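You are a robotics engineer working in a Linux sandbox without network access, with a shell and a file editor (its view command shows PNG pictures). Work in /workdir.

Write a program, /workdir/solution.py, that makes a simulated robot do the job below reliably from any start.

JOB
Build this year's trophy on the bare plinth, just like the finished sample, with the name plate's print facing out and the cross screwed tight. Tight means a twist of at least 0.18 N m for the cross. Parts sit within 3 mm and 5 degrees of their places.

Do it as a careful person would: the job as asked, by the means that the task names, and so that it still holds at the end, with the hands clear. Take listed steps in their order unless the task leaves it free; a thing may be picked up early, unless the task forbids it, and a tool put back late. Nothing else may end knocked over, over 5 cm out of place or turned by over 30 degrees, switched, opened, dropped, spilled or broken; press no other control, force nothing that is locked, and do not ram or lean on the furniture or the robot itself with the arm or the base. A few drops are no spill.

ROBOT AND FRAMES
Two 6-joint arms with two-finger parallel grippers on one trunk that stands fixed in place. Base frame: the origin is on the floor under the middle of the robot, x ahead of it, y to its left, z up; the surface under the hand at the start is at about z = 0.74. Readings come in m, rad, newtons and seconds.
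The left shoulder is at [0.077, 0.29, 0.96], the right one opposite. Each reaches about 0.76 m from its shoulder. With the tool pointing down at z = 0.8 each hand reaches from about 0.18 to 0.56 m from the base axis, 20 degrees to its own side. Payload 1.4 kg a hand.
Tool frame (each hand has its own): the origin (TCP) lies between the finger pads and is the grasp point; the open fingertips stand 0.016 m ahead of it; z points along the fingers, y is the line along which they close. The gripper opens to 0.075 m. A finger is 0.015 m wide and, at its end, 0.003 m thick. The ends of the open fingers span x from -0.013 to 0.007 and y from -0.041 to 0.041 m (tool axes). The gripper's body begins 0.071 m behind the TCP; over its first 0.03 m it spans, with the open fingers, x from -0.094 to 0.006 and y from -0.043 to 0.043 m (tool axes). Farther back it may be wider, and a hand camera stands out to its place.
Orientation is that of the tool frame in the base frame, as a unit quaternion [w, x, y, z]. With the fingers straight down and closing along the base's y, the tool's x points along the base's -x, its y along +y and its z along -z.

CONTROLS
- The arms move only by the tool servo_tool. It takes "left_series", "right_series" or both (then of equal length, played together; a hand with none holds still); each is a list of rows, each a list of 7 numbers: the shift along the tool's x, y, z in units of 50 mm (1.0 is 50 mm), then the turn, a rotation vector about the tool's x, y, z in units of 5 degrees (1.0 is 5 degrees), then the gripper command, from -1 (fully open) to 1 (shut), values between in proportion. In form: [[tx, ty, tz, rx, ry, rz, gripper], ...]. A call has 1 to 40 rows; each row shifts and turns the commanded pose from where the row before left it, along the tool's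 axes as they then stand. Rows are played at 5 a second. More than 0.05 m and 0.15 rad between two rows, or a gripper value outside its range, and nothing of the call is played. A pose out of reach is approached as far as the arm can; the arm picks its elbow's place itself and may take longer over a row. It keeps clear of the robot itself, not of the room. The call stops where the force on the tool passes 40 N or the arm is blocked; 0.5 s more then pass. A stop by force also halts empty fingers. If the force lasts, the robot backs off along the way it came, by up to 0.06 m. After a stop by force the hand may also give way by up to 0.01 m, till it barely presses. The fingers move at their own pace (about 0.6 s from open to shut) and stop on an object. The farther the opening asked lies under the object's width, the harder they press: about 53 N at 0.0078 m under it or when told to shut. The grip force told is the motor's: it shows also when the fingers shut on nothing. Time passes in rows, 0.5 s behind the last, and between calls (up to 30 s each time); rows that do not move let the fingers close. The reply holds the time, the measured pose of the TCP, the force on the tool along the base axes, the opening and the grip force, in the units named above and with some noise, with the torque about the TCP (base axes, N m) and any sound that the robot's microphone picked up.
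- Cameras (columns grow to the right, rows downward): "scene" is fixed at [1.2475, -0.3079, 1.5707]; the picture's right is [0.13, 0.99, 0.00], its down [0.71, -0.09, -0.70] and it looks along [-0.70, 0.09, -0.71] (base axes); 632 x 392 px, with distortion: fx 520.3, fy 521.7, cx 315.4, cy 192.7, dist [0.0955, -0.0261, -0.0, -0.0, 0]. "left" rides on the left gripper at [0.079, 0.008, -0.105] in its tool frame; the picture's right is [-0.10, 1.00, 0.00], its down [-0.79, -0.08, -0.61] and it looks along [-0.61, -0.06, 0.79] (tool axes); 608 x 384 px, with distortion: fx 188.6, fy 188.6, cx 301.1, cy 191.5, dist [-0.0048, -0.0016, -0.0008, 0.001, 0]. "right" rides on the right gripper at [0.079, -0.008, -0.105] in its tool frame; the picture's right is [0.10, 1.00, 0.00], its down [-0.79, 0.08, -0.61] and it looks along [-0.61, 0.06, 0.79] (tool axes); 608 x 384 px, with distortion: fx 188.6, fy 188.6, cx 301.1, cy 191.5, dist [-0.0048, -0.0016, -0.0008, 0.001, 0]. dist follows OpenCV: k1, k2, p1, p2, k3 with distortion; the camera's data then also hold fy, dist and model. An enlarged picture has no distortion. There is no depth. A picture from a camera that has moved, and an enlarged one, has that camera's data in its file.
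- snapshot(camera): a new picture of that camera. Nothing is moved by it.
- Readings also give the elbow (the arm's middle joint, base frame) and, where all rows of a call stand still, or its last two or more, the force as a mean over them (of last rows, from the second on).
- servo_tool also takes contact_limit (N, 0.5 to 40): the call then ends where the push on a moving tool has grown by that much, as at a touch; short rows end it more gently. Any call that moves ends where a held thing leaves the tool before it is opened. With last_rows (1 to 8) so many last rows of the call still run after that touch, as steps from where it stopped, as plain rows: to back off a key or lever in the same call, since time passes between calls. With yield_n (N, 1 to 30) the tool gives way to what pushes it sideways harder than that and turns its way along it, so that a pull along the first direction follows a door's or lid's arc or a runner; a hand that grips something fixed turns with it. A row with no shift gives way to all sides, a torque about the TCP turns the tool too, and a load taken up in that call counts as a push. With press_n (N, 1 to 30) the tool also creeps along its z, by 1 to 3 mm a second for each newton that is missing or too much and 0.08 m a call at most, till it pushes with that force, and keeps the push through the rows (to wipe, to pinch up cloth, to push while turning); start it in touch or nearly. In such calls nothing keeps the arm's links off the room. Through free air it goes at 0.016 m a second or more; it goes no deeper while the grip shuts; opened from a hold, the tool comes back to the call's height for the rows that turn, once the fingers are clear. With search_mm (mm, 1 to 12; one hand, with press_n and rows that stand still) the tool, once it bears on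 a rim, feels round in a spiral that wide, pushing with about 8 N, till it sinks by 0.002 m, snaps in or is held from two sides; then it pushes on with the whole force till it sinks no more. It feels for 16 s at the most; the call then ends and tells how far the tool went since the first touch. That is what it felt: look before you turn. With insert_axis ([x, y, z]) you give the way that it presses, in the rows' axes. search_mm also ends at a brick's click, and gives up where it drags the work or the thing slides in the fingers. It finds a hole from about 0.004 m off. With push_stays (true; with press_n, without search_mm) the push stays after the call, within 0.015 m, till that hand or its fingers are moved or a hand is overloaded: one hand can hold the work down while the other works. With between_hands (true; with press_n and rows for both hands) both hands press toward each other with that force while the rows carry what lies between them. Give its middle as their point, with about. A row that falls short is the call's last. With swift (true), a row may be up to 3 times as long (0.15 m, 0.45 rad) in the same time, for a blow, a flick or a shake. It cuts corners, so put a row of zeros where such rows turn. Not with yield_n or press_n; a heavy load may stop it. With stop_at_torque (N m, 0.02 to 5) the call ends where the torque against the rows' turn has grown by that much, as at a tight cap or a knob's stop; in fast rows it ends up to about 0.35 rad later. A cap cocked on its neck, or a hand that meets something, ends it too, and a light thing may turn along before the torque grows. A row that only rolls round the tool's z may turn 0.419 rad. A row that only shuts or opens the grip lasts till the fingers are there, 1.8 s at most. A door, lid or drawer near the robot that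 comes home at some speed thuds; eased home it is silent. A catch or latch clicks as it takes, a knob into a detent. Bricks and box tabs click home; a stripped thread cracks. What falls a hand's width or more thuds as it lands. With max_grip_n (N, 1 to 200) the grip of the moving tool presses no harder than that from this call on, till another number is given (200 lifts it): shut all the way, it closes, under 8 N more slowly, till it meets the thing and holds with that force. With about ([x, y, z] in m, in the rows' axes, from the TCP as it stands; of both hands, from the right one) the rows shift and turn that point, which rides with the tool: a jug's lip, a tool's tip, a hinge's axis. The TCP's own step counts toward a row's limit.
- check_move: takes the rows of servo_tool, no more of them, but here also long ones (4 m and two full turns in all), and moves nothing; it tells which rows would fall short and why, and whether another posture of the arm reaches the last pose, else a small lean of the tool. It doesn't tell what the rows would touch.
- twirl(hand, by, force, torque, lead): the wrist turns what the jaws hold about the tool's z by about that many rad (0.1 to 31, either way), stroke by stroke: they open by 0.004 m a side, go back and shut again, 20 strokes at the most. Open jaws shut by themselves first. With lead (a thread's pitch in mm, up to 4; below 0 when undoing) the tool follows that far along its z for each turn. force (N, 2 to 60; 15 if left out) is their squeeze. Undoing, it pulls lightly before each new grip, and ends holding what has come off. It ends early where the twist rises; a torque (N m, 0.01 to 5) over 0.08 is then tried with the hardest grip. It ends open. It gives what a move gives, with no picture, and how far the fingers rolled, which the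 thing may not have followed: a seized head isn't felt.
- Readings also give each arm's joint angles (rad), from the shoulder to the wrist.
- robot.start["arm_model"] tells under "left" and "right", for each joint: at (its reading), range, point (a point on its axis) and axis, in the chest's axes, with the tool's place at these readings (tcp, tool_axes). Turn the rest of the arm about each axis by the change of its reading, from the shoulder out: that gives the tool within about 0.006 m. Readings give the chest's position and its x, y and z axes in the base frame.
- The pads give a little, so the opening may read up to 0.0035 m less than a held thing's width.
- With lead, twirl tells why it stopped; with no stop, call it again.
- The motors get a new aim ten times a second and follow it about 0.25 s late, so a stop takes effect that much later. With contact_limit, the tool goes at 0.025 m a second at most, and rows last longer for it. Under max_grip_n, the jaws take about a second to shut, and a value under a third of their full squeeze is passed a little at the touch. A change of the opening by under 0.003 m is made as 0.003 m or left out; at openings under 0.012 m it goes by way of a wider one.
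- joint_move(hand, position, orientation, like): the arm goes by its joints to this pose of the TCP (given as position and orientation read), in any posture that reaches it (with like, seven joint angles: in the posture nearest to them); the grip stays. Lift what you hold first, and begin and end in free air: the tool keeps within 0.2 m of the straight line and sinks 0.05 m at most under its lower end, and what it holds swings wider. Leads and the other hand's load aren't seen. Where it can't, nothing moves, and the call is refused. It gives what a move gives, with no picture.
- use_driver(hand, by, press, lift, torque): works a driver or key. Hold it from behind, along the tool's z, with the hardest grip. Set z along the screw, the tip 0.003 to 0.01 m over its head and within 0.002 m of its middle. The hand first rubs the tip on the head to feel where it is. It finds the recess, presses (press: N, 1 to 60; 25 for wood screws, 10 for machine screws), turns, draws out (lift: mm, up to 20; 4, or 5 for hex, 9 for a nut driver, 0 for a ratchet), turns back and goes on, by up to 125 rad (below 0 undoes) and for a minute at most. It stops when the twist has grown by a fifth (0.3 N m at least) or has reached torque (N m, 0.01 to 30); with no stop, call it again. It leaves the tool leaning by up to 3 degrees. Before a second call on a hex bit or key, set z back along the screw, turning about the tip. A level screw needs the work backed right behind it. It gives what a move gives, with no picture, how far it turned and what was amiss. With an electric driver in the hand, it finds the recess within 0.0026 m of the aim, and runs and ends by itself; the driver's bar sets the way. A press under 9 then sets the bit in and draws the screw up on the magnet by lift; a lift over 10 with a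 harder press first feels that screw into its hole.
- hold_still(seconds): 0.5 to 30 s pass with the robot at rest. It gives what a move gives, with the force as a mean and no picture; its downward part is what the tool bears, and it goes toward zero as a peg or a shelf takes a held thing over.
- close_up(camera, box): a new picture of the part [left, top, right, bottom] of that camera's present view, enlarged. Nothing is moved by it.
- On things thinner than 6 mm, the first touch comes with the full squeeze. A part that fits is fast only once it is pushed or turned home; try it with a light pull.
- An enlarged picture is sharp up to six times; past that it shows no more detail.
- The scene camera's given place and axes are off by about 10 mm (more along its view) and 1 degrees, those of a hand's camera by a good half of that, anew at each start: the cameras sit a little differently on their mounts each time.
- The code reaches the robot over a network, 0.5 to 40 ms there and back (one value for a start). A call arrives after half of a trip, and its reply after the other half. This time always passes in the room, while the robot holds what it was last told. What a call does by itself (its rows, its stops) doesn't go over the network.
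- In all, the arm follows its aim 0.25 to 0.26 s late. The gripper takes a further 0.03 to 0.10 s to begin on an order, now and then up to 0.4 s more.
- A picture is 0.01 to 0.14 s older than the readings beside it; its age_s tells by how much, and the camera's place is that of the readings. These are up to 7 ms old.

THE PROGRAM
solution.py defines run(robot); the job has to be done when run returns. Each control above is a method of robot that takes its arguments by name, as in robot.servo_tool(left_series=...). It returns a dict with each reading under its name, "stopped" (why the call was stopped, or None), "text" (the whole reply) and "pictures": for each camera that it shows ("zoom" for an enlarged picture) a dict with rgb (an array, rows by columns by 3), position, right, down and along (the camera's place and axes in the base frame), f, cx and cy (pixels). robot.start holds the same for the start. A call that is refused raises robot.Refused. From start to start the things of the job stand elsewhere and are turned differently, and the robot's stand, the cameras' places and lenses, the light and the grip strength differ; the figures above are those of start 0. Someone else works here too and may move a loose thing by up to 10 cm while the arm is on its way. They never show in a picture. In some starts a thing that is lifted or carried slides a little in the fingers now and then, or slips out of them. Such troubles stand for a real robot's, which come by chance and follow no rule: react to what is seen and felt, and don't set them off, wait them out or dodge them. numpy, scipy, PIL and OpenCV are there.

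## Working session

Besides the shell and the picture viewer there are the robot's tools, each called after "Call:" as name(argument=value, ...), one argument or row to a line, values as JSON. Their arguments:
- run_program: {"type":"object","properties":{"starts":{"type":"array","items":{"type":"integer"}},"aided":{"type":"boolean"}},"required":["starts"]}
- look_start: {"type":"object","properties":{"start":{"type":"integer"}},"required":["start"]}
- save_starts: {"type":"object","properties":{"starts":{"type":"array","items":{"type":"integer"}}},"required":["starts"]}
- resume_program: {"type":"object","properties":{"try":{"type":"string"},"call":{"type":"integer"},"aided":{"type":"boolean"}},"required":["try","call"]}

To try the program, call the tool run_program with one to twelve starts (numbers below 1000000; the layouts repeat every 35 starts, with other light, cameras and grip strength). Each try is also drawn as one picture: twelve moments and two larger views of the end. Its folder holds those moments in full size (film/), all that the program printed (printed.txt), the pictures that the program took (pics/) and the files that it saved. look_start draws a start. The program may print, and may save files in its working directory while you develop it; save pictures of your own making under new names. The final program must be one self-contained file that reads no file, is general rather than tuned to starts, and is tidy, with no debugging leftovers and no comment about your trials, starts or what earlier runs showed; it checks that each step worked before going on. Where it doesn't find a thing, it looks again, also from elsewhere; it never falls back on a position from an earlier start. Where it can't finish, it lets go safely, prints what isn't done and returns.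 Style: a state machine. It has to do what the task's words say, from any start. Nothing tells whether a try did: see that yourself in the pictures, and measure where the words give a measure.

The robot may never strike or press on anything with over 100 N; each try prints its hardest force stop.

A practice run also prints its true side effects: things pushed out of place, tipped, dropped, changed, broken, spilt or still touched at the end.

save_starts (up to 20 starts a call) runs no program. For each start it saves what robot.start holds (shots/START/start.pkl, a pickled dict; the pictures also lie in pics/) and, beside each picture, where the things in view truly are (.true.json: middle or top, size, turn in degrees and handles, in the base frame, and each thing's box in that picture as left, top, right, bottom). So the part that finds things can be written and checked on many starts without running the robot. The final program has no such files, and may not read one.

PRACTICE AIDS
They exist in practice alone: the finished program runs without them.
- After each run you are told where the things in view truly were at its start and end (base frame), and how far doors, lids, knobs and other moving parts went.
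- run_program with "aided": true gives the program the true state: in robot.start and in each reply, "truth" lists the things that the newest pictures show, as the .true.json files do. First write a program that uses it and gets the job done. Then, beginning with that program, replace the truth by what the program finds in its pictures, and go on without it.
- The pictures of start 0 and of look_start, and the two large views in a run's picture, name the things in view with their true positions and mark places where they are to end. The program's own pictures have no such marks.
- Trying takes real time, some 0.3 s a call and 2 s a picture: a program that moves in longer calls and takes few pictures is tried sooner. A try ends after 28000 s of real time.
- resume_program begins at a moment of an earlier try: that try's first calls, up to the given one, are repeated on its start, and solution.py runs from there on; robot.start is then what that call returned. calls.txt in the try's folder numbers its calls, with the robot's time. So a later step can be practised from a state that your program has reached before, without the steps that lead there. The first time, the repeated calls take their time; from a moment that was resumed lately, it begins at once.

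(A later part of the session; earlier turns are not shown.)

```bash
cd /workdir && cat dev/a_geo.py dev/b_shapes.py dev/c_view.py
```

```text
import numpy as np
import cv2
from scipy.optimize import least_squares
from scipy.spatial.transform import Rotation

MM = 0.001
DEG = np.pi / 180
UP = np.array([0.0, 0.0, 1.0])


# ---------------------------------------------------------------- geometry

def turn(vector):
    """Rotation matrix of a rotation vector."""
    return cv2.Rodrigues(np.asarray(vector, float))[0]


def turn_vector(matrix):
    return Rotation.from_matrix(matrix).as_rotvec()


def pose(rotation=None, position=(0, 0, 0)):
    result = np.eye(4)
    if rotation is not None:
        result[:3, :3] = rotation
    result[:3, 3] = position
    return result


def standing(x, y, z, yaw=0.0):
    return pose(turn([0, 0, yaw]), (x, y, z))


def inverse(frame):
    return pose(frame[:3, :3].T, -frame[:3, :3].T @ frame[:3, 3])


def apply(frame, points):
    return np.asarray(points, float) @ frame[:3, :3].T + frame[:3, 3]


def shifted(frame, shift):
    moved = np.array(frame, float)
    moved[..., :3, 3] += shift
    return moved


def unit(vector):
    return np.asarray(vector, float) / np.linalg.norm(vector)


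def wrap(angle):
    return (angle + np.pi) % (2 * np.pi) - np.pi


def angle_between(a, b):
    return float(np.arccos(np.clip(unit(a) @ unit(b), -1, 1)))


def bearing(vector):
    return float(np.arctan2(vector[1], vector[0]))


def level(heading):
    return np.array([np.cos(heading), np.sin(heading), 0.0])


def leaning(heading, lean):
    """Tool axes with a level closing line and the fingers leaning from straight down toward the heading."""
    return turn([0, 0, heading]) @ turn([0, -lean, 0]) @ np.diag([-1.0, 1.0, -1.0])


def circle(radius, height, count=40):
    angles = np.arange(count) * 2 * np.pi / count
    return np.c_[radius * np.cos(angles), radius * np.sin(angles), np.full(count, height)]


def block(xs, ys, zs):
    return np.array([[x, y, z] for x in xs for y in ys for z in zs]) * MM


def lathe(profile):
    """Convex slices of a turned shape, from (radius, height) pairs in mm."""
    return [np.vstack([circle(*a), circle(*b)]) * MM for a, b in zip(profile, profile[1:]) if b[1] > a[1]]


# ---------------------------------------------------------------- the things, in mm

class Shape:
    """A thing's convex pieces in its own frame, with z along its upright axis and the origin at its foot."""

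    def __init__(self, pieces, material, details=()):
        self.pieces, self.material, self.details = pieces, material, list(details)
        self.points = np.vstack(pieces)
        low, high = self.points.min(0), self.points.max(0)
        self.corners = block(*np.c_[low, high] / MM)
        self.middle, self.radius, self.height = (low + high) / 2, high[0], high[2]


class TurnedPart(Shape):
    """A part with a hole for the rod. It is pinched from a height upward, where its side is straight."""

    def __init__(self, material, pinch, profile):
        super().__init__(lathe(profile), material, [circle(4.3, profile[-1][1]) * MM])
        self.pinch = pinch * MM
        self.width = 2 * max(radius for radius, height in profile if height >= pinch) * MM


def ring(radius):
    return TurnedPart("brass", 2.5, [(radius - 1.5, 0), (radius, 1), (radius, 9), (radius - 1.5, 10)])


def bevelled(xs, ys, zs, by=0.45):
    inner = [(low + by, high - by) for low, high in (xs, ys, zs)]
    return np.vstack([block(xs, inner[1], inner[2]), block(inner[0], ys, inner[2]), block(inner[0], inner[1], zs)])


STACK = {
    "round foot": TurnedPart("white", 2.5, [(27.5, 0), (29, 1), (29, 9), (25.5, 9), (25.5, 13), (24, 14)]),
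    "large ring": ring(23),
    "cone": TurnedPart("white", 18, [(20, 0), (20, 3), (18.3, 7), (16.55, 11), (15.4, 15), (14.5, 19), (14.5, 26)]),
    "medium ring": ring(17),
    "stem": TurnedPart("white", 23, [(13, 0), (12.55, 3), (11.4, 9), (10.5, 15), (9.85, 21), (9.5, 27), (9.55, 34)]),
    "small ring": ring(12),
    "collar": TurnedPart("white", 3, [(15, 0), (18, 2), (18, 10), (10, 13)]),
    "neck": TurnedPart("brass", 5, [(8.5, 0), (8.5, 15)]),
    "crown": TurnedPart("white", 13, [(11.55, 0), (12.55, 4), (14, 9), (17.5, 16), (17.5, 24), (14.5, 27), (8, 31)]),
}
CROSS = Shape(lathe([(9, 0), (9, 10), (6.8, 11.5)]) + [bevelled((-4.85, 4.85), (-4.9, 4.9), (9, 39.85)),
                                                        bevelled((-14.85, 14.85), (-4.85, 4.85), (21.1, 30.85))], "brass")
PLATE = Shape([bevelled((-1.5, 1.5), (-35, 35), (0, 34), 0.2)], "brass")        # its print faces along -x
HOLDER = Shape([block((-18, 18), (-45, 45), (0, 12))], "brass")
SHAPES = {**STACK, "cross": CROSS, "name plate": PLATE, "holder": HOLDER}

# The plinth's frame: origin on its top face at the rod, x away from the slot.
PLINTH_HEIGHT, ROD_LENGTH, ROD_RADIUS, SLOT_X = 30 * MM, 169 * MM, 3.77 * MM, -60.17 * MM
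PLINTH_BLOCK = [block((-73, 57), (-60, 60), (-29, 0))]
PLINTH_FACE = [np.vstack([block((-72.4, 56.4), (-59.4, 59.4), (0,)), block((-73, 57), (-60, 60), (-0.43,))])]
SLOT_RIM = [block((-64.77, -55.56), (-38.17, 38.17), (0, 0.01))]
SLOT = [block((-62.29, -58.05), (-35.9, 35.9), (0, 0.01))]
ROD = lathe([(3.77, 0), (3.77, 163)])
ROD_TIP = lathe([(3.86, 163), (3.86, 166.5), (3.1, 168.9)])

FINGER_SECTIONS = [(16, -4.1, 2.8), (1.8, -16.8, 5.25), (-11.3, -24.6, 7.55), (-35, -38.3, 17.3), (-71, -60, 30)]


def fingers(opening):
    """Convex pieces of both fingers in the tool's frame, from sections of (z, least x, thickness)."""
    half = opening / MM / 2
    return [np.vstack([block((low, 7), (side * half, side * (half + thick)), (z,)) for z, low, thick in pair])
            for pair in zip(FINGER_SECTIONS, FINGER_SECTIONS[1:]) for side in (-1, 1)]


# ---------------------------------------------------------------- pictures

class View:
    """An enlarged (distortion-free) picture, its lens and its material maps."""

    def __init__(self, picture, camera=None, table_colour=None):
        self.camera = camera
        self.rgb = picture["rgb"].astype(np.float32)
        self.height, self.width = self.rgb.shape[:2]
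        self.focal = picture["f"]
        self.centre = np.array([picture["cx"], picture["cy"]])
        logs = np.log(cv2.GaussianBlur(self.rgb, (0, 0), 0.9) + 6.0)
        green, blue, light = logs[..., 1] - logs[..., 0], logs[..., 2] - logs[..., 1], logs[..., 1]
        reddish = (green < -0.42) & (blue > -0.5) & (logs[..., 0] > 3.7)
        if reddish.mean() > 0.15 or table_colour is None:
            table_colour = [float(np.median(m[reddish])) for m in (green, blue, light)] if reddish.any() \
                else [-0.68, -0.12, 4.2]
        self.table_colour = table_colour
        green, blue, light = (m - c for m, c in zip((green, blue, light), table_colour))
        brass = ramp(-blue, 0.25, 0.55)
        grey = ramp(green, 0.17, 0.37) * (1 - brass)
        bright = ramp(light, 0.15, 0.45)
        self.maps = {"brass": brass, "grey": grey, "white": grey * ramp(light, 0.0, 0.3),
                     "dark": np.maximum(grey * (1 - bright), ramp(-light, 0.45, 0.8)),
                     "table": (1 - brass) * (1 - grey)}

    def project(self, points):
        return points[..., :2] / np.maximum(points[..., 2:], 0.005) * self.focal + self.centre

    def ray(self, pixel):
        return np.r_[(np.asarray(pixel) - self.centre) / self.focal, 1.0]

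    def on_plane(self, pixel, height):
        """Where the ray through a pixel meets a level plane; far away if it does not."""
        ray = self.camera[:3, :3] @ self.ray(pixel)
        return self.camera[:3, 3] + ray * (height - self.camera[2, 3]) / min(ray[2], -0.02)

    def contains(self, pixels, margin=0.0):
        return np.all((pixels > margin) & (pixels < [self.width - 1 - margin, self.height - 1 - margin]), axis=-1)

    def across(self, image, pixels, normals, offsets):
        """Samples of an image along the normals through the pixels."""
        at = (pixels[:, None] + offsets[None, :, None] * normals[:, None]).astype(np.float32)
        return cv2.remap(image, at[..., 0], at[..., 1], cv2.INTER_LINEAR, borderMode=cv2.BORDER_REPLICATE)

    def material_edges(self, pixels, normals, material, reach):
        """Offsets at which a material ends along each normal, and how clearly it does."""
        band = int(np.clip(reach // 2, 2, 6))
        offsets = np.arange(-reach - band, reach + band) + 0.5
        sums = np.cumsum(np.pad(self.across(self.maps[material], pixels, normals, offsets), ((0, 0), (1, 0))), 1)
        step = (2 * sums[:, band:-band] - sums[:, :-2 * band] - sums[:, 2 * band:]) / band
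        places = np.arange(-reach, reach + 1)
        best = np.argmax(step * (1 - 0.3 * np.abs(places) / reach), 1)
        return places[best].astype(float), step[np.arange(len(best)), best]

    def colour_edges(self, pixels, normals, reach):
        """Sub-pixel offsets of the strongest colour step along each normal, and its clarity."""
        offsets = np.arange(-reach - 2, reach + 2.01, 0.5)
        colours = self.across(self.rgb, pixels, normals, offsets)
        smooth = (colours[:, :-2] + colours[:, 1:-1] + colours[:, 2:]) / 3
        step = np.linalg.norm(smooth[:, 4:] - smooth[:, :-4], axis=2)
        places = offsets[3:-3]
        best = 1 + np.argmax((step * (1 - 0.4 * np.abs(places) / reach))[:, 1:-1], 1)
        before, peak, after = (step[np.arange(len(best)), best + k] for k in (-1, 0, 1))
        fraction = np.clip((before - after) / np.minimum(2 * (before - 2 * peak + after), -1e-3), -1, 1)
        return places[best] + 0.5 * fraction, np.clip((peak - 4) / 16, 0, 1)


def ramp(values, low, high):
    return np.clip((values - low) / (high - low), 0, 1).astype(np.float32)


def hull_of(view, points):
    """Indices and pixels of the convex outline of camera-frame points, with its outward normals."""
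    pixels = view.project(points)
    order = cv2.convexHull(pixels.astype(np.float32), returnPoints=False, clockwise=False).ravel()
    sides = np.roll(pixels[order], -1, 0) - pixels[order]
    lengths = np.maximum(np.linalg.norm(sides, axis=1), 1e-9)
    return order, pixels[order], np.c_[sides[:, 1], -sides[:, 0]] / lengths[:, None], lengths


def within(hull, pixels, margin=0.0):
    _, corners, normals, _ = hull
    return np.all(pixels @ normals.T - np.sum(corners * normals, 1) < margin, axis=1)


def outline(view, pieces, frame, covers=(), spacing=3.0):
    """Points on the visible silhouette of a union of convex pieces (in their own frame) and their normals.

    frame takes the pieces into the camera's frame; covers are pieces that hide them, already in that frame.
    """
    placed = [apply(frame, piece) for piece in pieces]
    hulls = [hull_of(view, points) for points in placed]
    points, normals, owners = [], [], []
    for index, (piece, (order, _, outward, lengths)) in enumerate(zip(pieces, hulls)):
        ends = np.cumsum(lengths)
        at = np.arange(0.5, ends[-1], max(spacing, ends[-1] / 600))
        side = np.searchsorted(ends, at)
        share = (1 - (ends[side] - at) / lengths[side])[:, None]
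        points.append(piece[order[side]] * (1 - share) + piece[np.roll(order, -1)[side]] * share)
        normals.append(outward[side])
        owners.append(np.full(len(at), index))
    points, normals, owners = np.vstack(points), np.vstack(normals), np.concatenate(owners)
    pixels = view.project(apply(frame, points))
    keep = view.contains(pixels, 3)
    for index, hull in enumerate(hulls):
        keep &= (owners == index) | ~within(hull, pixels + 0.3 * normals)
    for cover in covers:
        keep &= ~within(hull_of(view, cover), pixels, 2 + view.focal * 0.004)
    return points[keep], normals[keep]


def blobs(mask, least):
    """The mask of each connected patch that has at least so many pixels."""
    count, labels, stats, _ = cv2.connectedComponentsWithStats(mask.astype(np.uint8))
    return [labels == index for index in range(1, count) if stats[index, cv2.CC_STAT_AREA] >= least]


def grown(mask, by):
    size = 2 * abs(by) + 1
    return (cv2.dilate if by > 0 else cv2.erode)(mask.astype(np.uint8), np.ones((size, size), np.uint8)) > 0


def centroid(mask):
    return np.array([columns.mean(), rows.mean()])


def silhouette(view, pieces, frame):
    mask = np.zeros((view.height, view.width), np.uint8)
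    for piece in pieces:
        corners = np.clip(hull_of(view, apply(frame, piece))[1], -4000, 4000)
        cv2.fillConvexPoly(mask, np.round(corners * 8).astype(np.int32), 1, shift=3)
    return mask > 0


def sighted(view, features, frame, angle):
    """Swings a guessed pose about the camera, by at most an angle, to where its outline best meets its material.

    Returns how well it meets there, and that pose.
    """
    reach = int(np.clip(angle * view.focal, 4, 400))
    step = max(1, reach // 40)
    shifts = np.arange(-(reach // step), reach // step + 1)
    total = np.zeros((len(shifts), len(shifts)))
    for pieces, material in features:
        small = cv2.resize(view.maps[material], None, fx=1 / step, fy=1 / step, interpolation=cv2.INTER_AREA)
        margin = len(shifts) // 2
        mask = np.zeros(np.array(small.shape) + 2 * margin, np.uint8)
        for piece in pieces:
            corners = np.clip(hull_of(view, apply(frame, piece))[1] / step + margin, -4000, 4000)
            cv2.fillConvexPoly(mask, np.round(corners * 8).astype(np.int32), 1, shift=3)
        ring = np.ones((7, 7), np.uint8)
        inner, outer = mask - cv2.erode(mask, ring), cv2.dilate(mask, ring) - mask
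        template = (inner / max(inner.sum(), 1) - outer / max(outer.sum(), 1)).astype(np.float32)
        total += cv2.matchTemplate(np.pad(small - 0.5, 2 * margin), template, cv2.TM_CCORR)
    total *= 1 - 0.25 * np.hypot(*np.meshgrid(shifts, shifts)) * step / reach
    row, column = np.unravel_index(np.argmax(total), total.shape)
    middle = np.clip(view.project(apply(frame, np.vstack(features[0][0]).mean(0))), 0, [view.width, view.height])
    before, after = unit(view.ray(middle)), unit(view.ray(middle + step * shifts[[column, row]]))
    return total.max() / len(features), pose(turn(np.cross(before, after))) @ frame


class Fit:
    """A shape's pose in the camera's frame, fitted to the edges in one or more views from one place.

    features: (view, convex pieces, material or None, covers) for each outline that is to be matched.
    spread: how far the guess may be off, along and about the shape's own axes.
    """

    def __init__(self, features, guess, spread, reaches=(24, 12, 6, -3, -2)):
        self.frame, self.support, self.error = guess, 0.0, np.inf
        self.covariance = np.diag(np.square(spread))
        change = np.zeros(6)
        for reach in reaches:
            matches = [self.match(*feature, reach) for feature in features]
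            if sum(np.count_nonzero(match[-1] > 0.3) for match in matches) < 12:
                self.support = 0.0
                return
            for _ in range(4):
                slopes, misses, weights = (np.concatenate(part) for part in
                                           zip(*(self.linearise(*match) for match in matches)))
                scale = max(0.6, abs(reach) / 4)
                trust = weights / (1 + (misses / scale) ** 2) ** 2 / (2.5 * scale) ** 2
                information = (slopes.T * trust) @ slopes + np.diag(1 / np.square(spread))
                change += np.linalg.solve(information, (slopes.T * trust) @ misses - change / np.square(spread))
                self.frame = guess @ pose(turn(change[3:]), change[:3])
        self.covariance = np.linalg.inv(information)
        close = (np.abs(misses) < 1.2) & (weights > 0.3)
        self.support = float(close.mean())
        self.error = float(np.sqrt(np.mean(misses[close] ** 2))) if close.any() else np.inf

    def match(self, view, pieces, material, covers, reach):
        """Positive reaches look for the end of the material, negative ones for the exact colour step."""
        points, normals = outline(view, pieces, self.frame, covers)
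        pixels = view.project(apply(self.frame, points))
        if not len(points):
            offsets = weights = np.zeros(0)
        elif reach > 0 and material:
            offsets, weights = view.material_edges(pixels, normals, material, reach)
            weights = np.where(weights > 0.3, weights, 0.0)
        else:
            offsets, weights = view.colour_edges(pixels, normals, abs(reach))
        return view, points, normals, pixels + offsets[:, None] * normals, weights

    def linearise(self, view, points, normals, targets, weights):
        seen = apply(self.frame, points)
        depth = np.maximum(seen[:, 2:], 0.005)
        along = view.focal / depth * np.c_[normals, -np.sum(normals * seen[:, :2], 1) / depth[:, 0]]
        along = along @ self.frame[:3, :3]
        return np.c_[along, np.cross(points, along)], np.sum((targets - view.project(seen)) * normals, 1), weights
```

```bash
cd /workdir && cat dev/d_body.py dev/e_arm.py
```

```text
# ---------------------------------------------------------------- the arms' geometry

MOVING = [0, 1, 3, 4, 5, 6]                    # the third of the seven listed joints is rigid
STRAIGHT = np.array([0, 0, np.pi / 2, 0, np.pi / 2, 0])      # upper arm upright, forearm and tool ahead
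WIDEST = 75 * MM
FINGER_OUTLINE = np.array([(7, 16), (-6, 16), (-48, -35), (-96, -54), (-96, -71), (7, -71)]) * MM    # tool x, z
FINGER_CORNER = np.array([7, 0, 16]) * MM      # the lowest point of a leaning finger


def spin(axis, angles):
    """Rotation matrices about one axis, for an array of angles."""
    skew = np.cross(np.eye(3), axis)
    return np.eye(3) + np.sin(angles)[..., None, None] * skew + (1 - np.cos(angles))[..., None, None] * (skew @ skew)


class Linkage:
    """Forward and inverse kinematics of one arm."""

    def __init__(self, model, chest):
        self.zero = np.array(model["at"])[MOVING]
        self.limits = np.array(model["range"])[MOVING]
        self.points = np.array(model["point"])[MOVING] + chest
        self.axes = np.array([unit(axis) for axis in np.array(model["axis"])[MOVING]])
        self.tool = pose(Rotation.from_matrix(np.array(model["tool_axes"]).T).as_matrix(), model["tcp"] + chest)
        self.tool, self.points, self.axes = self.chain(STRAIGHT)
        self.zero = STRAIGHT
        self.base = self.points[0]
        self.wrist = np.array([self.points[4, 0], self.points[5, 1], self.points[5, 2]])
        self.wrist_in_tool = apply(inverse(self.tool), self.wrist)

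    def chain(self, joints):
        """Tool pose, joint points and joint axes for one posture or an array of them."""
        joints = np.asarray(joints, float)
        rotation = np.broadcast_to(np.eye(3), joints.shape[:-1] + (3, 3))
        shift = np.zeros(joints.shape[:-1] + (3,))
        points, axes = [], []
        for index, (point, axis) in enumerate(zip(self.points, self.axes)):
            points.append(rotation @ point + shift)
            axes.append(rotation @ axis)
            rotation = rotation @ spin(axis, joints[..., index] - self.zero[index])
            shift = points[-1] - rotation @ point
        tool = np.zeros(joints.shape[:-1] + (4, 4))
        tool[..., :3, :] = rotation @ self.tool[:3]
        tool[..., :3, 3] += shift
        tool[..., 3, 3] = 1
        return tool, np.stack(points, -2), np.stack(axes, -2)

    def forward(self, joints):
        return self.chain(joints)[0]

    def jacobian(self, joints, point=None):
        """Shift of a point of the hand (the TCP by default) and turn of the hand, per turn of each joint."""
        tool, points, axes = self.chain(joints)
        return np.vstack([np.cross(axes, (tool[:3, 3] if point is None else point) - points).T, axes.T])

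    def backward(self, tools):
        """The elbow-up posture for one tool pose or an array of them; NaN where the arm is too short."""
        rotation = tools[..., :3, :3]
        wrist = rotation @ self.wrist_in_tool + tools[..., :3, 3] - self.base
        swing = np.arctan2(wrist[..., 1], wrist[..., 0])
        local = spin(UP, -swing) @ rotation
        yaw = np.arcsin(np.clip(local[..., 1, 2], -1, 1))
        pitch = np.arctan2(-local[..., 2, 2], local[..., 0, 2])
        roll = np.arctan2(-local[..., 1, 0], local[..., 1, 1])
        shoulder, upper, fore = (v[0] + 1j * v[2] for v in np.diff(self.points[:4], axis=0))
        target = (np.hypot(wrist[..., 0], wrist[..., 1]) + 1j * wrist[..., 2] - shoulder
                  - (self.wrist[0] - self.points[3, 0]) * np.exp(-1j * pitch))
        cosine = (np.abs(target) ** 2 + abs(upper) ** 2 - abs(fore) ** 2) / (2 * np.abs(target) * abs(upper))
        rise = np.angle(target) + np.arccos(np.where(np.abs(cosine) < 0.995, cosine, np.nan))
        first = np.angle(upper) - rise
        second = np.angle(fore) - np.angle(target - abs(upper) * np.exp(1j * rise))
        turns = np.stack([swing, first, second - first, pitch - second, yaw, -roll], -1)
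        return STRAIGHT + turns * np.sign(self.axes[np.arange(6), [2, 1, 1, 1, 2, 0]])

    def shoulder_load(self, joints):
        """Roughly the torque of the arm's own weight about its shoulder."""
        tool, points, _ = self.chain(joints)
        lever = 10.3 * points[..., 2, :] + 13.7 * points[..., 3, :] + 5.4 * tool[..., :3, 3] - 29.4 * points[..., 1, :]
        return np.hypot(lever[..., 0], lever[..., 1])

    def slack(self, joints):
        """How far a posture keeps from the joints' ends; negative if it is out of reach."""
        margins = np.minimum(joints - self.limits[:, 0], self.limits[:, 1] - joints) - [0, 0, 0, 0, 0.3, 0]
        return np.nan_to_num(margins.min(-1), nan=-1.0)


def hand_spheres(opening):
    """Spheres (tool x, y, z and radius) that fill the fingers, the gripper's body and its camera."""
    spheres = []
    for side in (-1, 1):
        for x, z in ((5, 14), (-4, 14), (4, 3), (-12, 3), (3, -12), (-22, -10), (0, -28), (-20, -28), (-36, -26),
                     (-3, -48), (-26, -48), (-52, -48), (-2, -64), (-30, -64), (-60, -64), (-86, -64)):
            radius = np.interp(z, (-64, 14), (11, 2))
            spheres.append((x, side * (opening / MM / 2 + np.interp(z, (-64, 14), (20, 2))), z, radius))
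    spheres += [(x, y, -79, 16) for x in (-8, -32, -58, -82) for y in (-30, 0, 30)]
    spheres += [(-44, 0, z, 32) for z in (-115, -145, -175)] + [(-82, 0, -103, 16)]
    spheres += [(x, 0, -124, 9) for x in (0, 15, 30, 45, 60)] + [(88, y, -124, 17) for y in (-7, 7)]
    return np.array(spheres) * MM


def arm_spheres(linkage, joints, opening, load=None):
    """Centres (one set for each posture) and radii of spheres that fill the hand, its load and the arm."""
    tool, points, axes = linkage.chain(np.atleast_2d(joints))
    local = hand_spheres(opening) if load is None else np.vstack([hand_spheres(opening), load])
    centres = [local[:, :3] @ tool[:, :3, :3].swapaxes(1, 2) + tool[:, None, :3, 3]]
    outward = axes[:, 4] * np.sign(linkage.axes[4, 2])
    centres.append(np.stack([points[:, 4] + 0.022 * outward, points[:, 3] + 0.02 * outward], 1))
    for start, end, shares in ((3, 2, (0.2, 0.4, 0.6, 0.8, 1.0)), (2, 1, (0.3, 0.55))):
        centres.append(np.stack([points[:, start] + s * (points[:, end] - points[:, start]) for s in shares], 1))
    return np.concatenate(centres, 1), np.r_[local[:, 3], 0.052, 0.056, np.full(7, 0.05)]


def prism(x, y, top, length=0.0, width=0.0, yaw=0.0, radius=0.0):
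    """An upright obstacle: a box, a cylinder or a box with round corners."""
    return np.array([x, y, top, length / 2, width / 2, yaw, radius])


def distances(prisms, centres):
    """Distance of each centre to the nearest prism."""
    x, y, top, half_length, half_width, yaw, radius = np.asarray(prisms).T
    dx, dy = centres[..., 0, None] - x, centres[..., 1, None] - y
    along = np.abs(dx * np.cos(yaw) + dy * np.sin(yaw)) - half_length
    across = np.abs(dy * np.cos(yaw) - dx * np.sin(yaw)) - half_width
    side = np.hypot(np.maximum(along, 0), np.maximum(across, 0)) + np.minimum(np.maximum(along, across), 0) - radius
    above = centres[..., 2, None] - top
    return (np.hypot(np.maximum(side, 0), np.maximum(above, 0)) + np.minimum(np.maximum(side, above), 0)).min(-1)


# ---------------------------------------------------------------- one arm

OWN_BODY = [prism(0.045, 0, 0.85, 0.255, 0.86), prism(-0.01, 0, 2.0, radius=0.04),
            prism(0.06, 0.3, 1.0, radius=0.05), prism(0.06, -0.3, 1.0, radius=0.05)]
OTHER_HAND = np.array([(-10, 0, -15, 60), (-44, 0, -80, 90), (-44, 0, -170, 60), (70, 0, -124, 45)]) * MM
DEAD_BAND = np.array([5, 5, 14, 15, 11, 11]) * 0.001        # how far each motor trails its aim, by friction
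LOADED_BAND = np.array([0, 1.9, 0, 0, 0, 0]) * 0.001        # more of that for each N m on the shoulder
SAG = np.array([0, 0, -6, 1, 0, 0]) * 0.001                 # how far the aim has to lead against gravity
PLAY = np.array([3.3, 1.5, 0.6, 0.4, 2.3, 1.2]) * 0.001     # how far each link trails its motor
SCATTER = np.array([1, 2, 2, 2, 1.5, 1.5]) * 0.001          # how unsure the size of a small step is
JOINT_SETS = [np.array([bool(code >> bit & 1) for bit in range(6)]) for code in range(1, 64)]


class Trouble(Exception):
    """A step did not work; the state machine decides how to go on."""


def camera_pose(picture):
    axes = np.c_[picture["right"], picture["down"], picture["along"]]
    return pose(Rotation.from_matrix(axes).as_matrix(), picture["position"])


def unhidden(eyes, points, centres, radii):
    """For each eye: do its sight lines to all the points pass clear of the spheres?"""
    lines, towards = (points - eyes)[..., None, :], centres - np.asarray(eyes)[..., None, :]
    shares = np.clip(np.sum(lines * towards, -1) / np.sum(lines * lines, -1), 0, 1)
    return np.all(np.linalg.norm(towards - shares[..., None] * lines, axis=-1) > radii + 0.004, axis=(-2, -1))


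class Arm:
    """Moves one arm through postures and takes pictures with its camera.

    Postures are true joint angles; motors and aim are angles as the robot reads and commands them.
    """

    def __init__(self, robot, side):
        start = robot.start
        self.robot, self.side = robot, side
        self.linkage = Linkage(start["arm_model"][side], np.array(start["chest position"]))
        self.offsets = np.zeros(6)      # true angles less read angles
        self.links = np.array(start[side + "_joint angles"])[MOVING]
        self.read(start)
        self.aim = self.motors.copy()
        self.grip = -1.0
        self.load = self.other = None
        picture = start["pictures"][side]
        self.lens = picture["f"], np.array([picture["cx"], picture["cy"]]), np.array(picture["rgb"].shape[1::-1])
        self.mount = inverse(self.linkage.forward(self.motors)) @ camera_pose(picture)
        self.table_colour = None

    def read(self, reply):
        """Takes in a reply. The finely read TCP sharpens the coarsely read joint angles."""
        motors = np.array(reply[self.side + "_joint angles"])[MOVING]
        slopes = self.linkage.jacobian(motors)[:3]
        miss = reply[self.side + "_position"] - self.linkage.forward(motors)[:3, 3]
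        self.motors = motors + slopes.T @ np.linalg.solve(slopes @ slopes.T + 0.01 * np.eye(3), miss)
        self.links = np.clip(self.links, self.motors - PLAY, self.motors + PLAY)
        self.opening = reply[self.side + "_gripper_width"]
        self.force = np.array(reply[self.side + "_contact_force"])
        self.reply = reply

    @property
    def joints(self):
        return self.links + self.offsets

    @property
    def tool(self):
        return self.linkage.forward(self.joints)

    @property
    def camera(self):
        return self.tool @ self.mount

    def posture(self, tools):
        return self.linkage.backward(tools)

    def play(self, aims, **options):
        """Plays one row for each aim, more for a long step. Returns why the robot stopped short, or None."""
        chain = [self.aim]
        for aim in aims:
            step = inverse(self.linkage.forward(chain[-1])) @ self.linkage.forward(aim)
            count = 1 + int(max(np.linalg.norm(step[:3, 3]) / 0.047, np.linalg.norm(turn_vector(step[:3, :3])) / 0.143))
            chain += list(np.linspace(chain[-1], aim, count + 1)[1:])
        for first in range(0, len(chain) - 1, 40):
            tools = self.linkage.forward(chain[first:first + 41])
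            steps = [inverse(a) @ b for a, b in zip(tools, tools[1:])]
            rows = [[*(step[:3, 3] / 0.05), *(turn_vector(step[:3, :3]) / (5 * DEG)), self.grip] for step in steps]
            reply = self.robot.servo_tool(**{self.side + "_series": np.array(rows).tolist()}, **options)
            self.read(reply)
            self.aim = chain[first + len(rows)]
            if reply["stopped"] or "commanded pose is now" in reply["text"]:
                self.aim = self.motors.copy()
                return reply["stopped"] or "short"
        return None

    def ease(self):
        """Sets the aim outright to where the arm is, which rows alone cannot do. For free air only."""
        aim = self.links + SAG
        tool = self.linkage.forward(aim)
        try:
            self.read(self.robot.joint_move(
                hand=self.side, position=tool[:3, 3].tolist(), like=self.reply[self.side + "_joint angles"],
                orientation=np.roll(Rotation.from_matrix(tool[:3, :3]).as_quat(), 1).tolist()))
            self.aim = aim
        except self.robot.Refused:
            self.play([aim])

    def paced(self, corners, stride):
        """Postures along a chain of postures, at most a stride apart, starting and ending gently."""
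        fine = np.vstack([np.linspace(a, b, 12, endpoint=False) for a, b in zip(corners, corners[1:])] + [corners[-1]])
        tools = self.linkage.forward(fine)
        shifts = np.linalg.norm(np.diff(tools[:, :3, 3], axis=0), axis=1)
        turns = np.linalg.norm(np.diff(tools[:, :3, :3], axis=0), axis=(1, 2)) / np.sqrt(2)
        cost = np.r_[0, np.cumsum(np.max([shifts / stride, turns / min(0.12, 5 * stride),
                                          np.abs(np.diff(fine, axis=0)).max(1) / 0.16], 0) + 1e-9)]
        count = int(np.ceil(cost[-1]))
        weights = np.ones(count) if count < 4 else np.r_[0.3, 0.7, np.ones(count - 1), 0.6, 0.3, 0.1]
        marks = np.cumsum(weights) / weights.sum() * cost[-1]
        return np.stack([np.interp(marks, cost, fine[:, k]) for k in range(6)], 1)

    def move(self, postures, stride=0.028, extra=0.0, free=False, **options):
        """Goes through the postures, each motor's aim leading by its friction, and ends with the aims at ease."""
        if np.any(self.linkage.slack(np.array(postures)) < -0.02):
            raise Trouble("the %s arm cannot reach that far" % self.side)
        path = self.paced(np.vstack([self.joints, postures]), stride)
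        bands = DEAD_BAND + PLAY + extra + LOADED_BAND * self.linkage.shoulder_load(path)[:, None]
        reached, aim, ways, aims = self.joints, self.aim, np.zeros(6), []
        for posture, band in zip(path, bands):
            moves = np.abs(posture - reached) > 0.001
            ways = np.where(moves, np.sign(posture - reached), ways)
            reached = np.where(moves, posture, reached)
            aim = np.where(moves, posture + ways * band + SAG - self.offsets, aim)
            aims.append(aim)
        self.links = np.where(ways, reached - self.offsets - ways, self.links)
        stopped = self.play(aims, **options)
        return stopped or (self.ease() if free else self.play([self.links + SAG]))

    def glide(self, tools, stride=0.012, **options):
        """Goes straight from each tool pose to the next."""
        postures = []
        for start, end in zip([self.tool] + tools, tools):
            swing = turn_vector(start[:3, :3].T @ end[:3, :3])
            postures += [self.posture(pose(start[:3, :3] @ turn(share * swing), start[:3, 3] + share * (end - start)[:3, 3]))
                         for share in np.linspace(0.2, 1, 5)]
        return self.move(postures, stride, **options)

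    def settle(self, goal, tolerance, point=(0, 0, 0), tries=12):
        """Nudges single joints until a point of the hand and the hand's turn are within tolerance of the goal."""
        tolerance = np.r_[tolerance, np.full(3, 0.02)]
        extra = np.zeros(6)
        for count in range(tries):
            tool, before = self.tool, self.joints
            miss = np.r_[apply(goal, point) - apply(tool, point), turn_vector(goal[:3, :3] @ tool[:3, :3].T)] / tolerance
            if np.linalg.norm(miss[:3]) < 1 and np.linalg.norm(miss[3:]) < 1.5:
                return count
            slopes = self.linkage.jacobian(before, apply(tool, point)) / tolerance[:, None]
            options = []
            for used in JOINT_SETS:
                step = np.zeros(6)
                step[used] = np.linalg.lstsq(slopes[:, used], miss, rcond=None)[0]
                scatter = np.sum(np.square(slopes * SCATTER * used))
                options.append((np.sum(np.square(miss - slopes @ step)) + scatter, step))
            step = min(options, key=lambda option: option[0])[1]
            if self.move(before + np.sign(step) * np.maximum(np.abs(step), 0.0015), 0.01, extra):
                break
            short = np.sign(step) * (step - (self.joints - before))
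            extra += np.clip(0.6 * short, -0.003, 0.003)
        return -1

    def set_opening(self, opening, **options):
        self.grip = float(np.clip(1 - 2 * opening / WIDEST, -1, 1))
        self.play([self.aim] * 3, **options)

    def clearance(self, postures, obstacles, opening=None, alone=False):
        """Least distance of arm, hand and load to the obstacles and (unless alone) the other arm, for each posture."""
        centres, radii = arm_spheres(self.linkage, postures, self.opening if opening is None else opening, self.load)
        others = OWN_BODY[:2] + [min(OWN_BODY[2:], key=lambda body: body[1] * self.linkage.base[1])]
        gaps = distances(list(obstacles) + others, centres) - radii
        gaps[:, :-7] = np.minimum(gaps[:, :-7], distances(OWN_BODY[2:], centres[:, :-7]) - radii[:-7])
        if alone:
            return gaps.min(1)
        return np.minimum(gaps.min(1), self.apart(postures, self.other, [self.other.joints], opening))

    def apart(self, postures, other, other_postures, opening=None):
        """For each posture: the least distance to the other arm in any of its postures."""
        centres, radii = arm_spheres(self.linkage, postures, self.opening if opening is None else opening, self.load)
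        gaps = np.full(len(centres), np.inf)
        for tool, points, _ in map(other.linkage.chain, other_postures):
            for ball in np.c_[np.vstack([apply(tool, OTHER_HAND[:, :3]), points[2:5], points[2:4].mean(0)]),
                              np.r_[OTHER_HAND[:, 3], np.full(4, 0.07)]]:
                gaps = np.minimum(gaps, (np.linalg.norm(centres - ball[:3], axis=2) - radii).min(1) - ball[3])
        return gaps

    def finger_covers(self):
        """The fingers in their own camera's frame."""
        return [apply(inverse(self.mount), piece) for piece in fingers(self.opening)]

    def sees(self, postures, points, obstacles=(), opening=None, alone=False):
        """For each posture: are all the points in the picture, hidden by no hand, arm or obstacle?"""
        cameras = self.linkage.forward(np.atleast_2d(postures)) @ self.mount
        local = (points - cameras[:, None, :3, 3]) @ cameras[:, :3, :3]
        focal, centre, size = self.lens
        pixels = local[..., :2] / np.maximum(local[..., 2:], 0.01) * focal + centre
        seen = np.all((pixels > 10) & (pixels < size - 10), axis=(1, 2))
        spheres = hand_spheres(self.opening if opening is None else opening)[:-7]
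        seen[seen] = unhidden(np.zeros(3), local[seen], apply(inverse(self.mount), spheres[:, :3]), spheres[:, 3])
        if not alone:
            centres, radii = arm_spheres(self.other.linkage, self.other.joints, self.other.opening)
            seen[seen] = unhidden(cameras[seen, None, :3, 3], points, centres[0, radii > 0.01], radii[radii > 0.01])
        if len(obstacles) and seen.any():
            shares = np.linspace(0.03, 0.9, 30)[:, None, None, None] ** 1.5
            seen[seen] = distances(obstacles, points + shares * (cameras[seen, None, :3, 3] - points)).min((0, 2)) > 0
        return seen

    def route(self, goal, obstacles, margin=0.03):
        """Postures that lead to the goal well clear of the obstacles; the margin is less only near both ends."""
        start = self.joints
        ends = self.linkage.forward(np.array([start, goal]))[:, :3, 3]
        at_ends = self.clearance([start, goal], obstacles)
        if not at_ends[1] > 0:
            raise Trouble("the %s arm has no room where it is to go" % self.side)

        def passable(a, b):
            line = np.linspace(a, b, 3 + int(np.abs(a - b).max() / 0.04))
            away = np.linalg.norm(self.linkage.forward(line)[:, None, :3, 3] - ends, axis=2)
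            needed = np.minimum(margin, (at_ends - 0.003 + 0.15 * away).min(1))
            return np.all(self.clearance(line, obstacles) > needed)

        def raised(joints, by):
            return np.maximum(joints - [0, by, 0, 0, 0, 0], self.linkage.limits[:, 0] + 0.05)

        def lifted(joints, by):
            above = self.linkage.backward(shifted(self.linkage.forward(joints), by * UP))
            return above if self.linkage.slack(above) > 0.03 else raised(joints, 2 * by)

        if passable(start, goal):
            return [goal]
        exits, entries = ([end] + [lifted(end, by) for by in (0.06, 0.13, 0.22)] + [raised(end, by) for by in (0.5, 0.8)]
                          for end in (start, goal))
        random = np.random.default_rng(0)
        for attempt in range(12):
            exits = [q for q in exits if self.linkage.slack(q) > 0.02 and passable(start, q)] + [start]
            entries = [q for q in entries if self.linkage.slack(q) > 0.02 and passable(q, goal)] + [goal]
            pairs = sorted(((a, b) for a in exits for b in entries),
                           key=lambda pair: np.linalg.norm(np.diff([start, *pair, goal], axis=0), axis=1).sum())
            for a, b in pairs[:60]:
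                if passable(a, b):
                    return [a, b, goal]
            exits, entries = ([raised(end, 0.4) + random.normal(0, 0.3, 6) for _ in range(10)] for end in (start, goal))
        raise Trouble("no clear way for the %s arm" % self.side)

    def go(self, goal, obstacles):
        stopped = self.move(self.route(goal, obstacles), free=True)
        if stopped:
            raise Trouble("the %s arm was stopped on its way (%s)" % (self.side, stopped))

    def look(self, points, border=1.25, most=6.0):
        """An enlarged view that takes in the given points."""
        box = zoom_box(self.lens, apply(inverse(self.camera), points), border, most)
        picture = self.robot.close_up(camera=self.side, box=box)["pictures"]["zoom"]
        view = View(picture, self.camera, self.table_colour)
        self.table_colour = view.table_colour
        note(shot=(self,picture))
        return view


def zoom_box(lens, points, border, most):
    focal, centre, size = lens
    pixels = np.atleast_2d(points)[:, :2] / np.maximum(np.atleast_2d(points)[:, 2:], 0.01) * focal + centre
    low, high = np.clip(pixels.min(0), 0, size), np.clip(pixels.max(0), 0, size)
    half = size / 2 * np.clip(border * np.max((high - low) / size), 1 / most, 0.98)
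    middle = np.clip((low + high) / 2, half, size - half)
    return np.r_[middle - half, middle + half].tolist()
```

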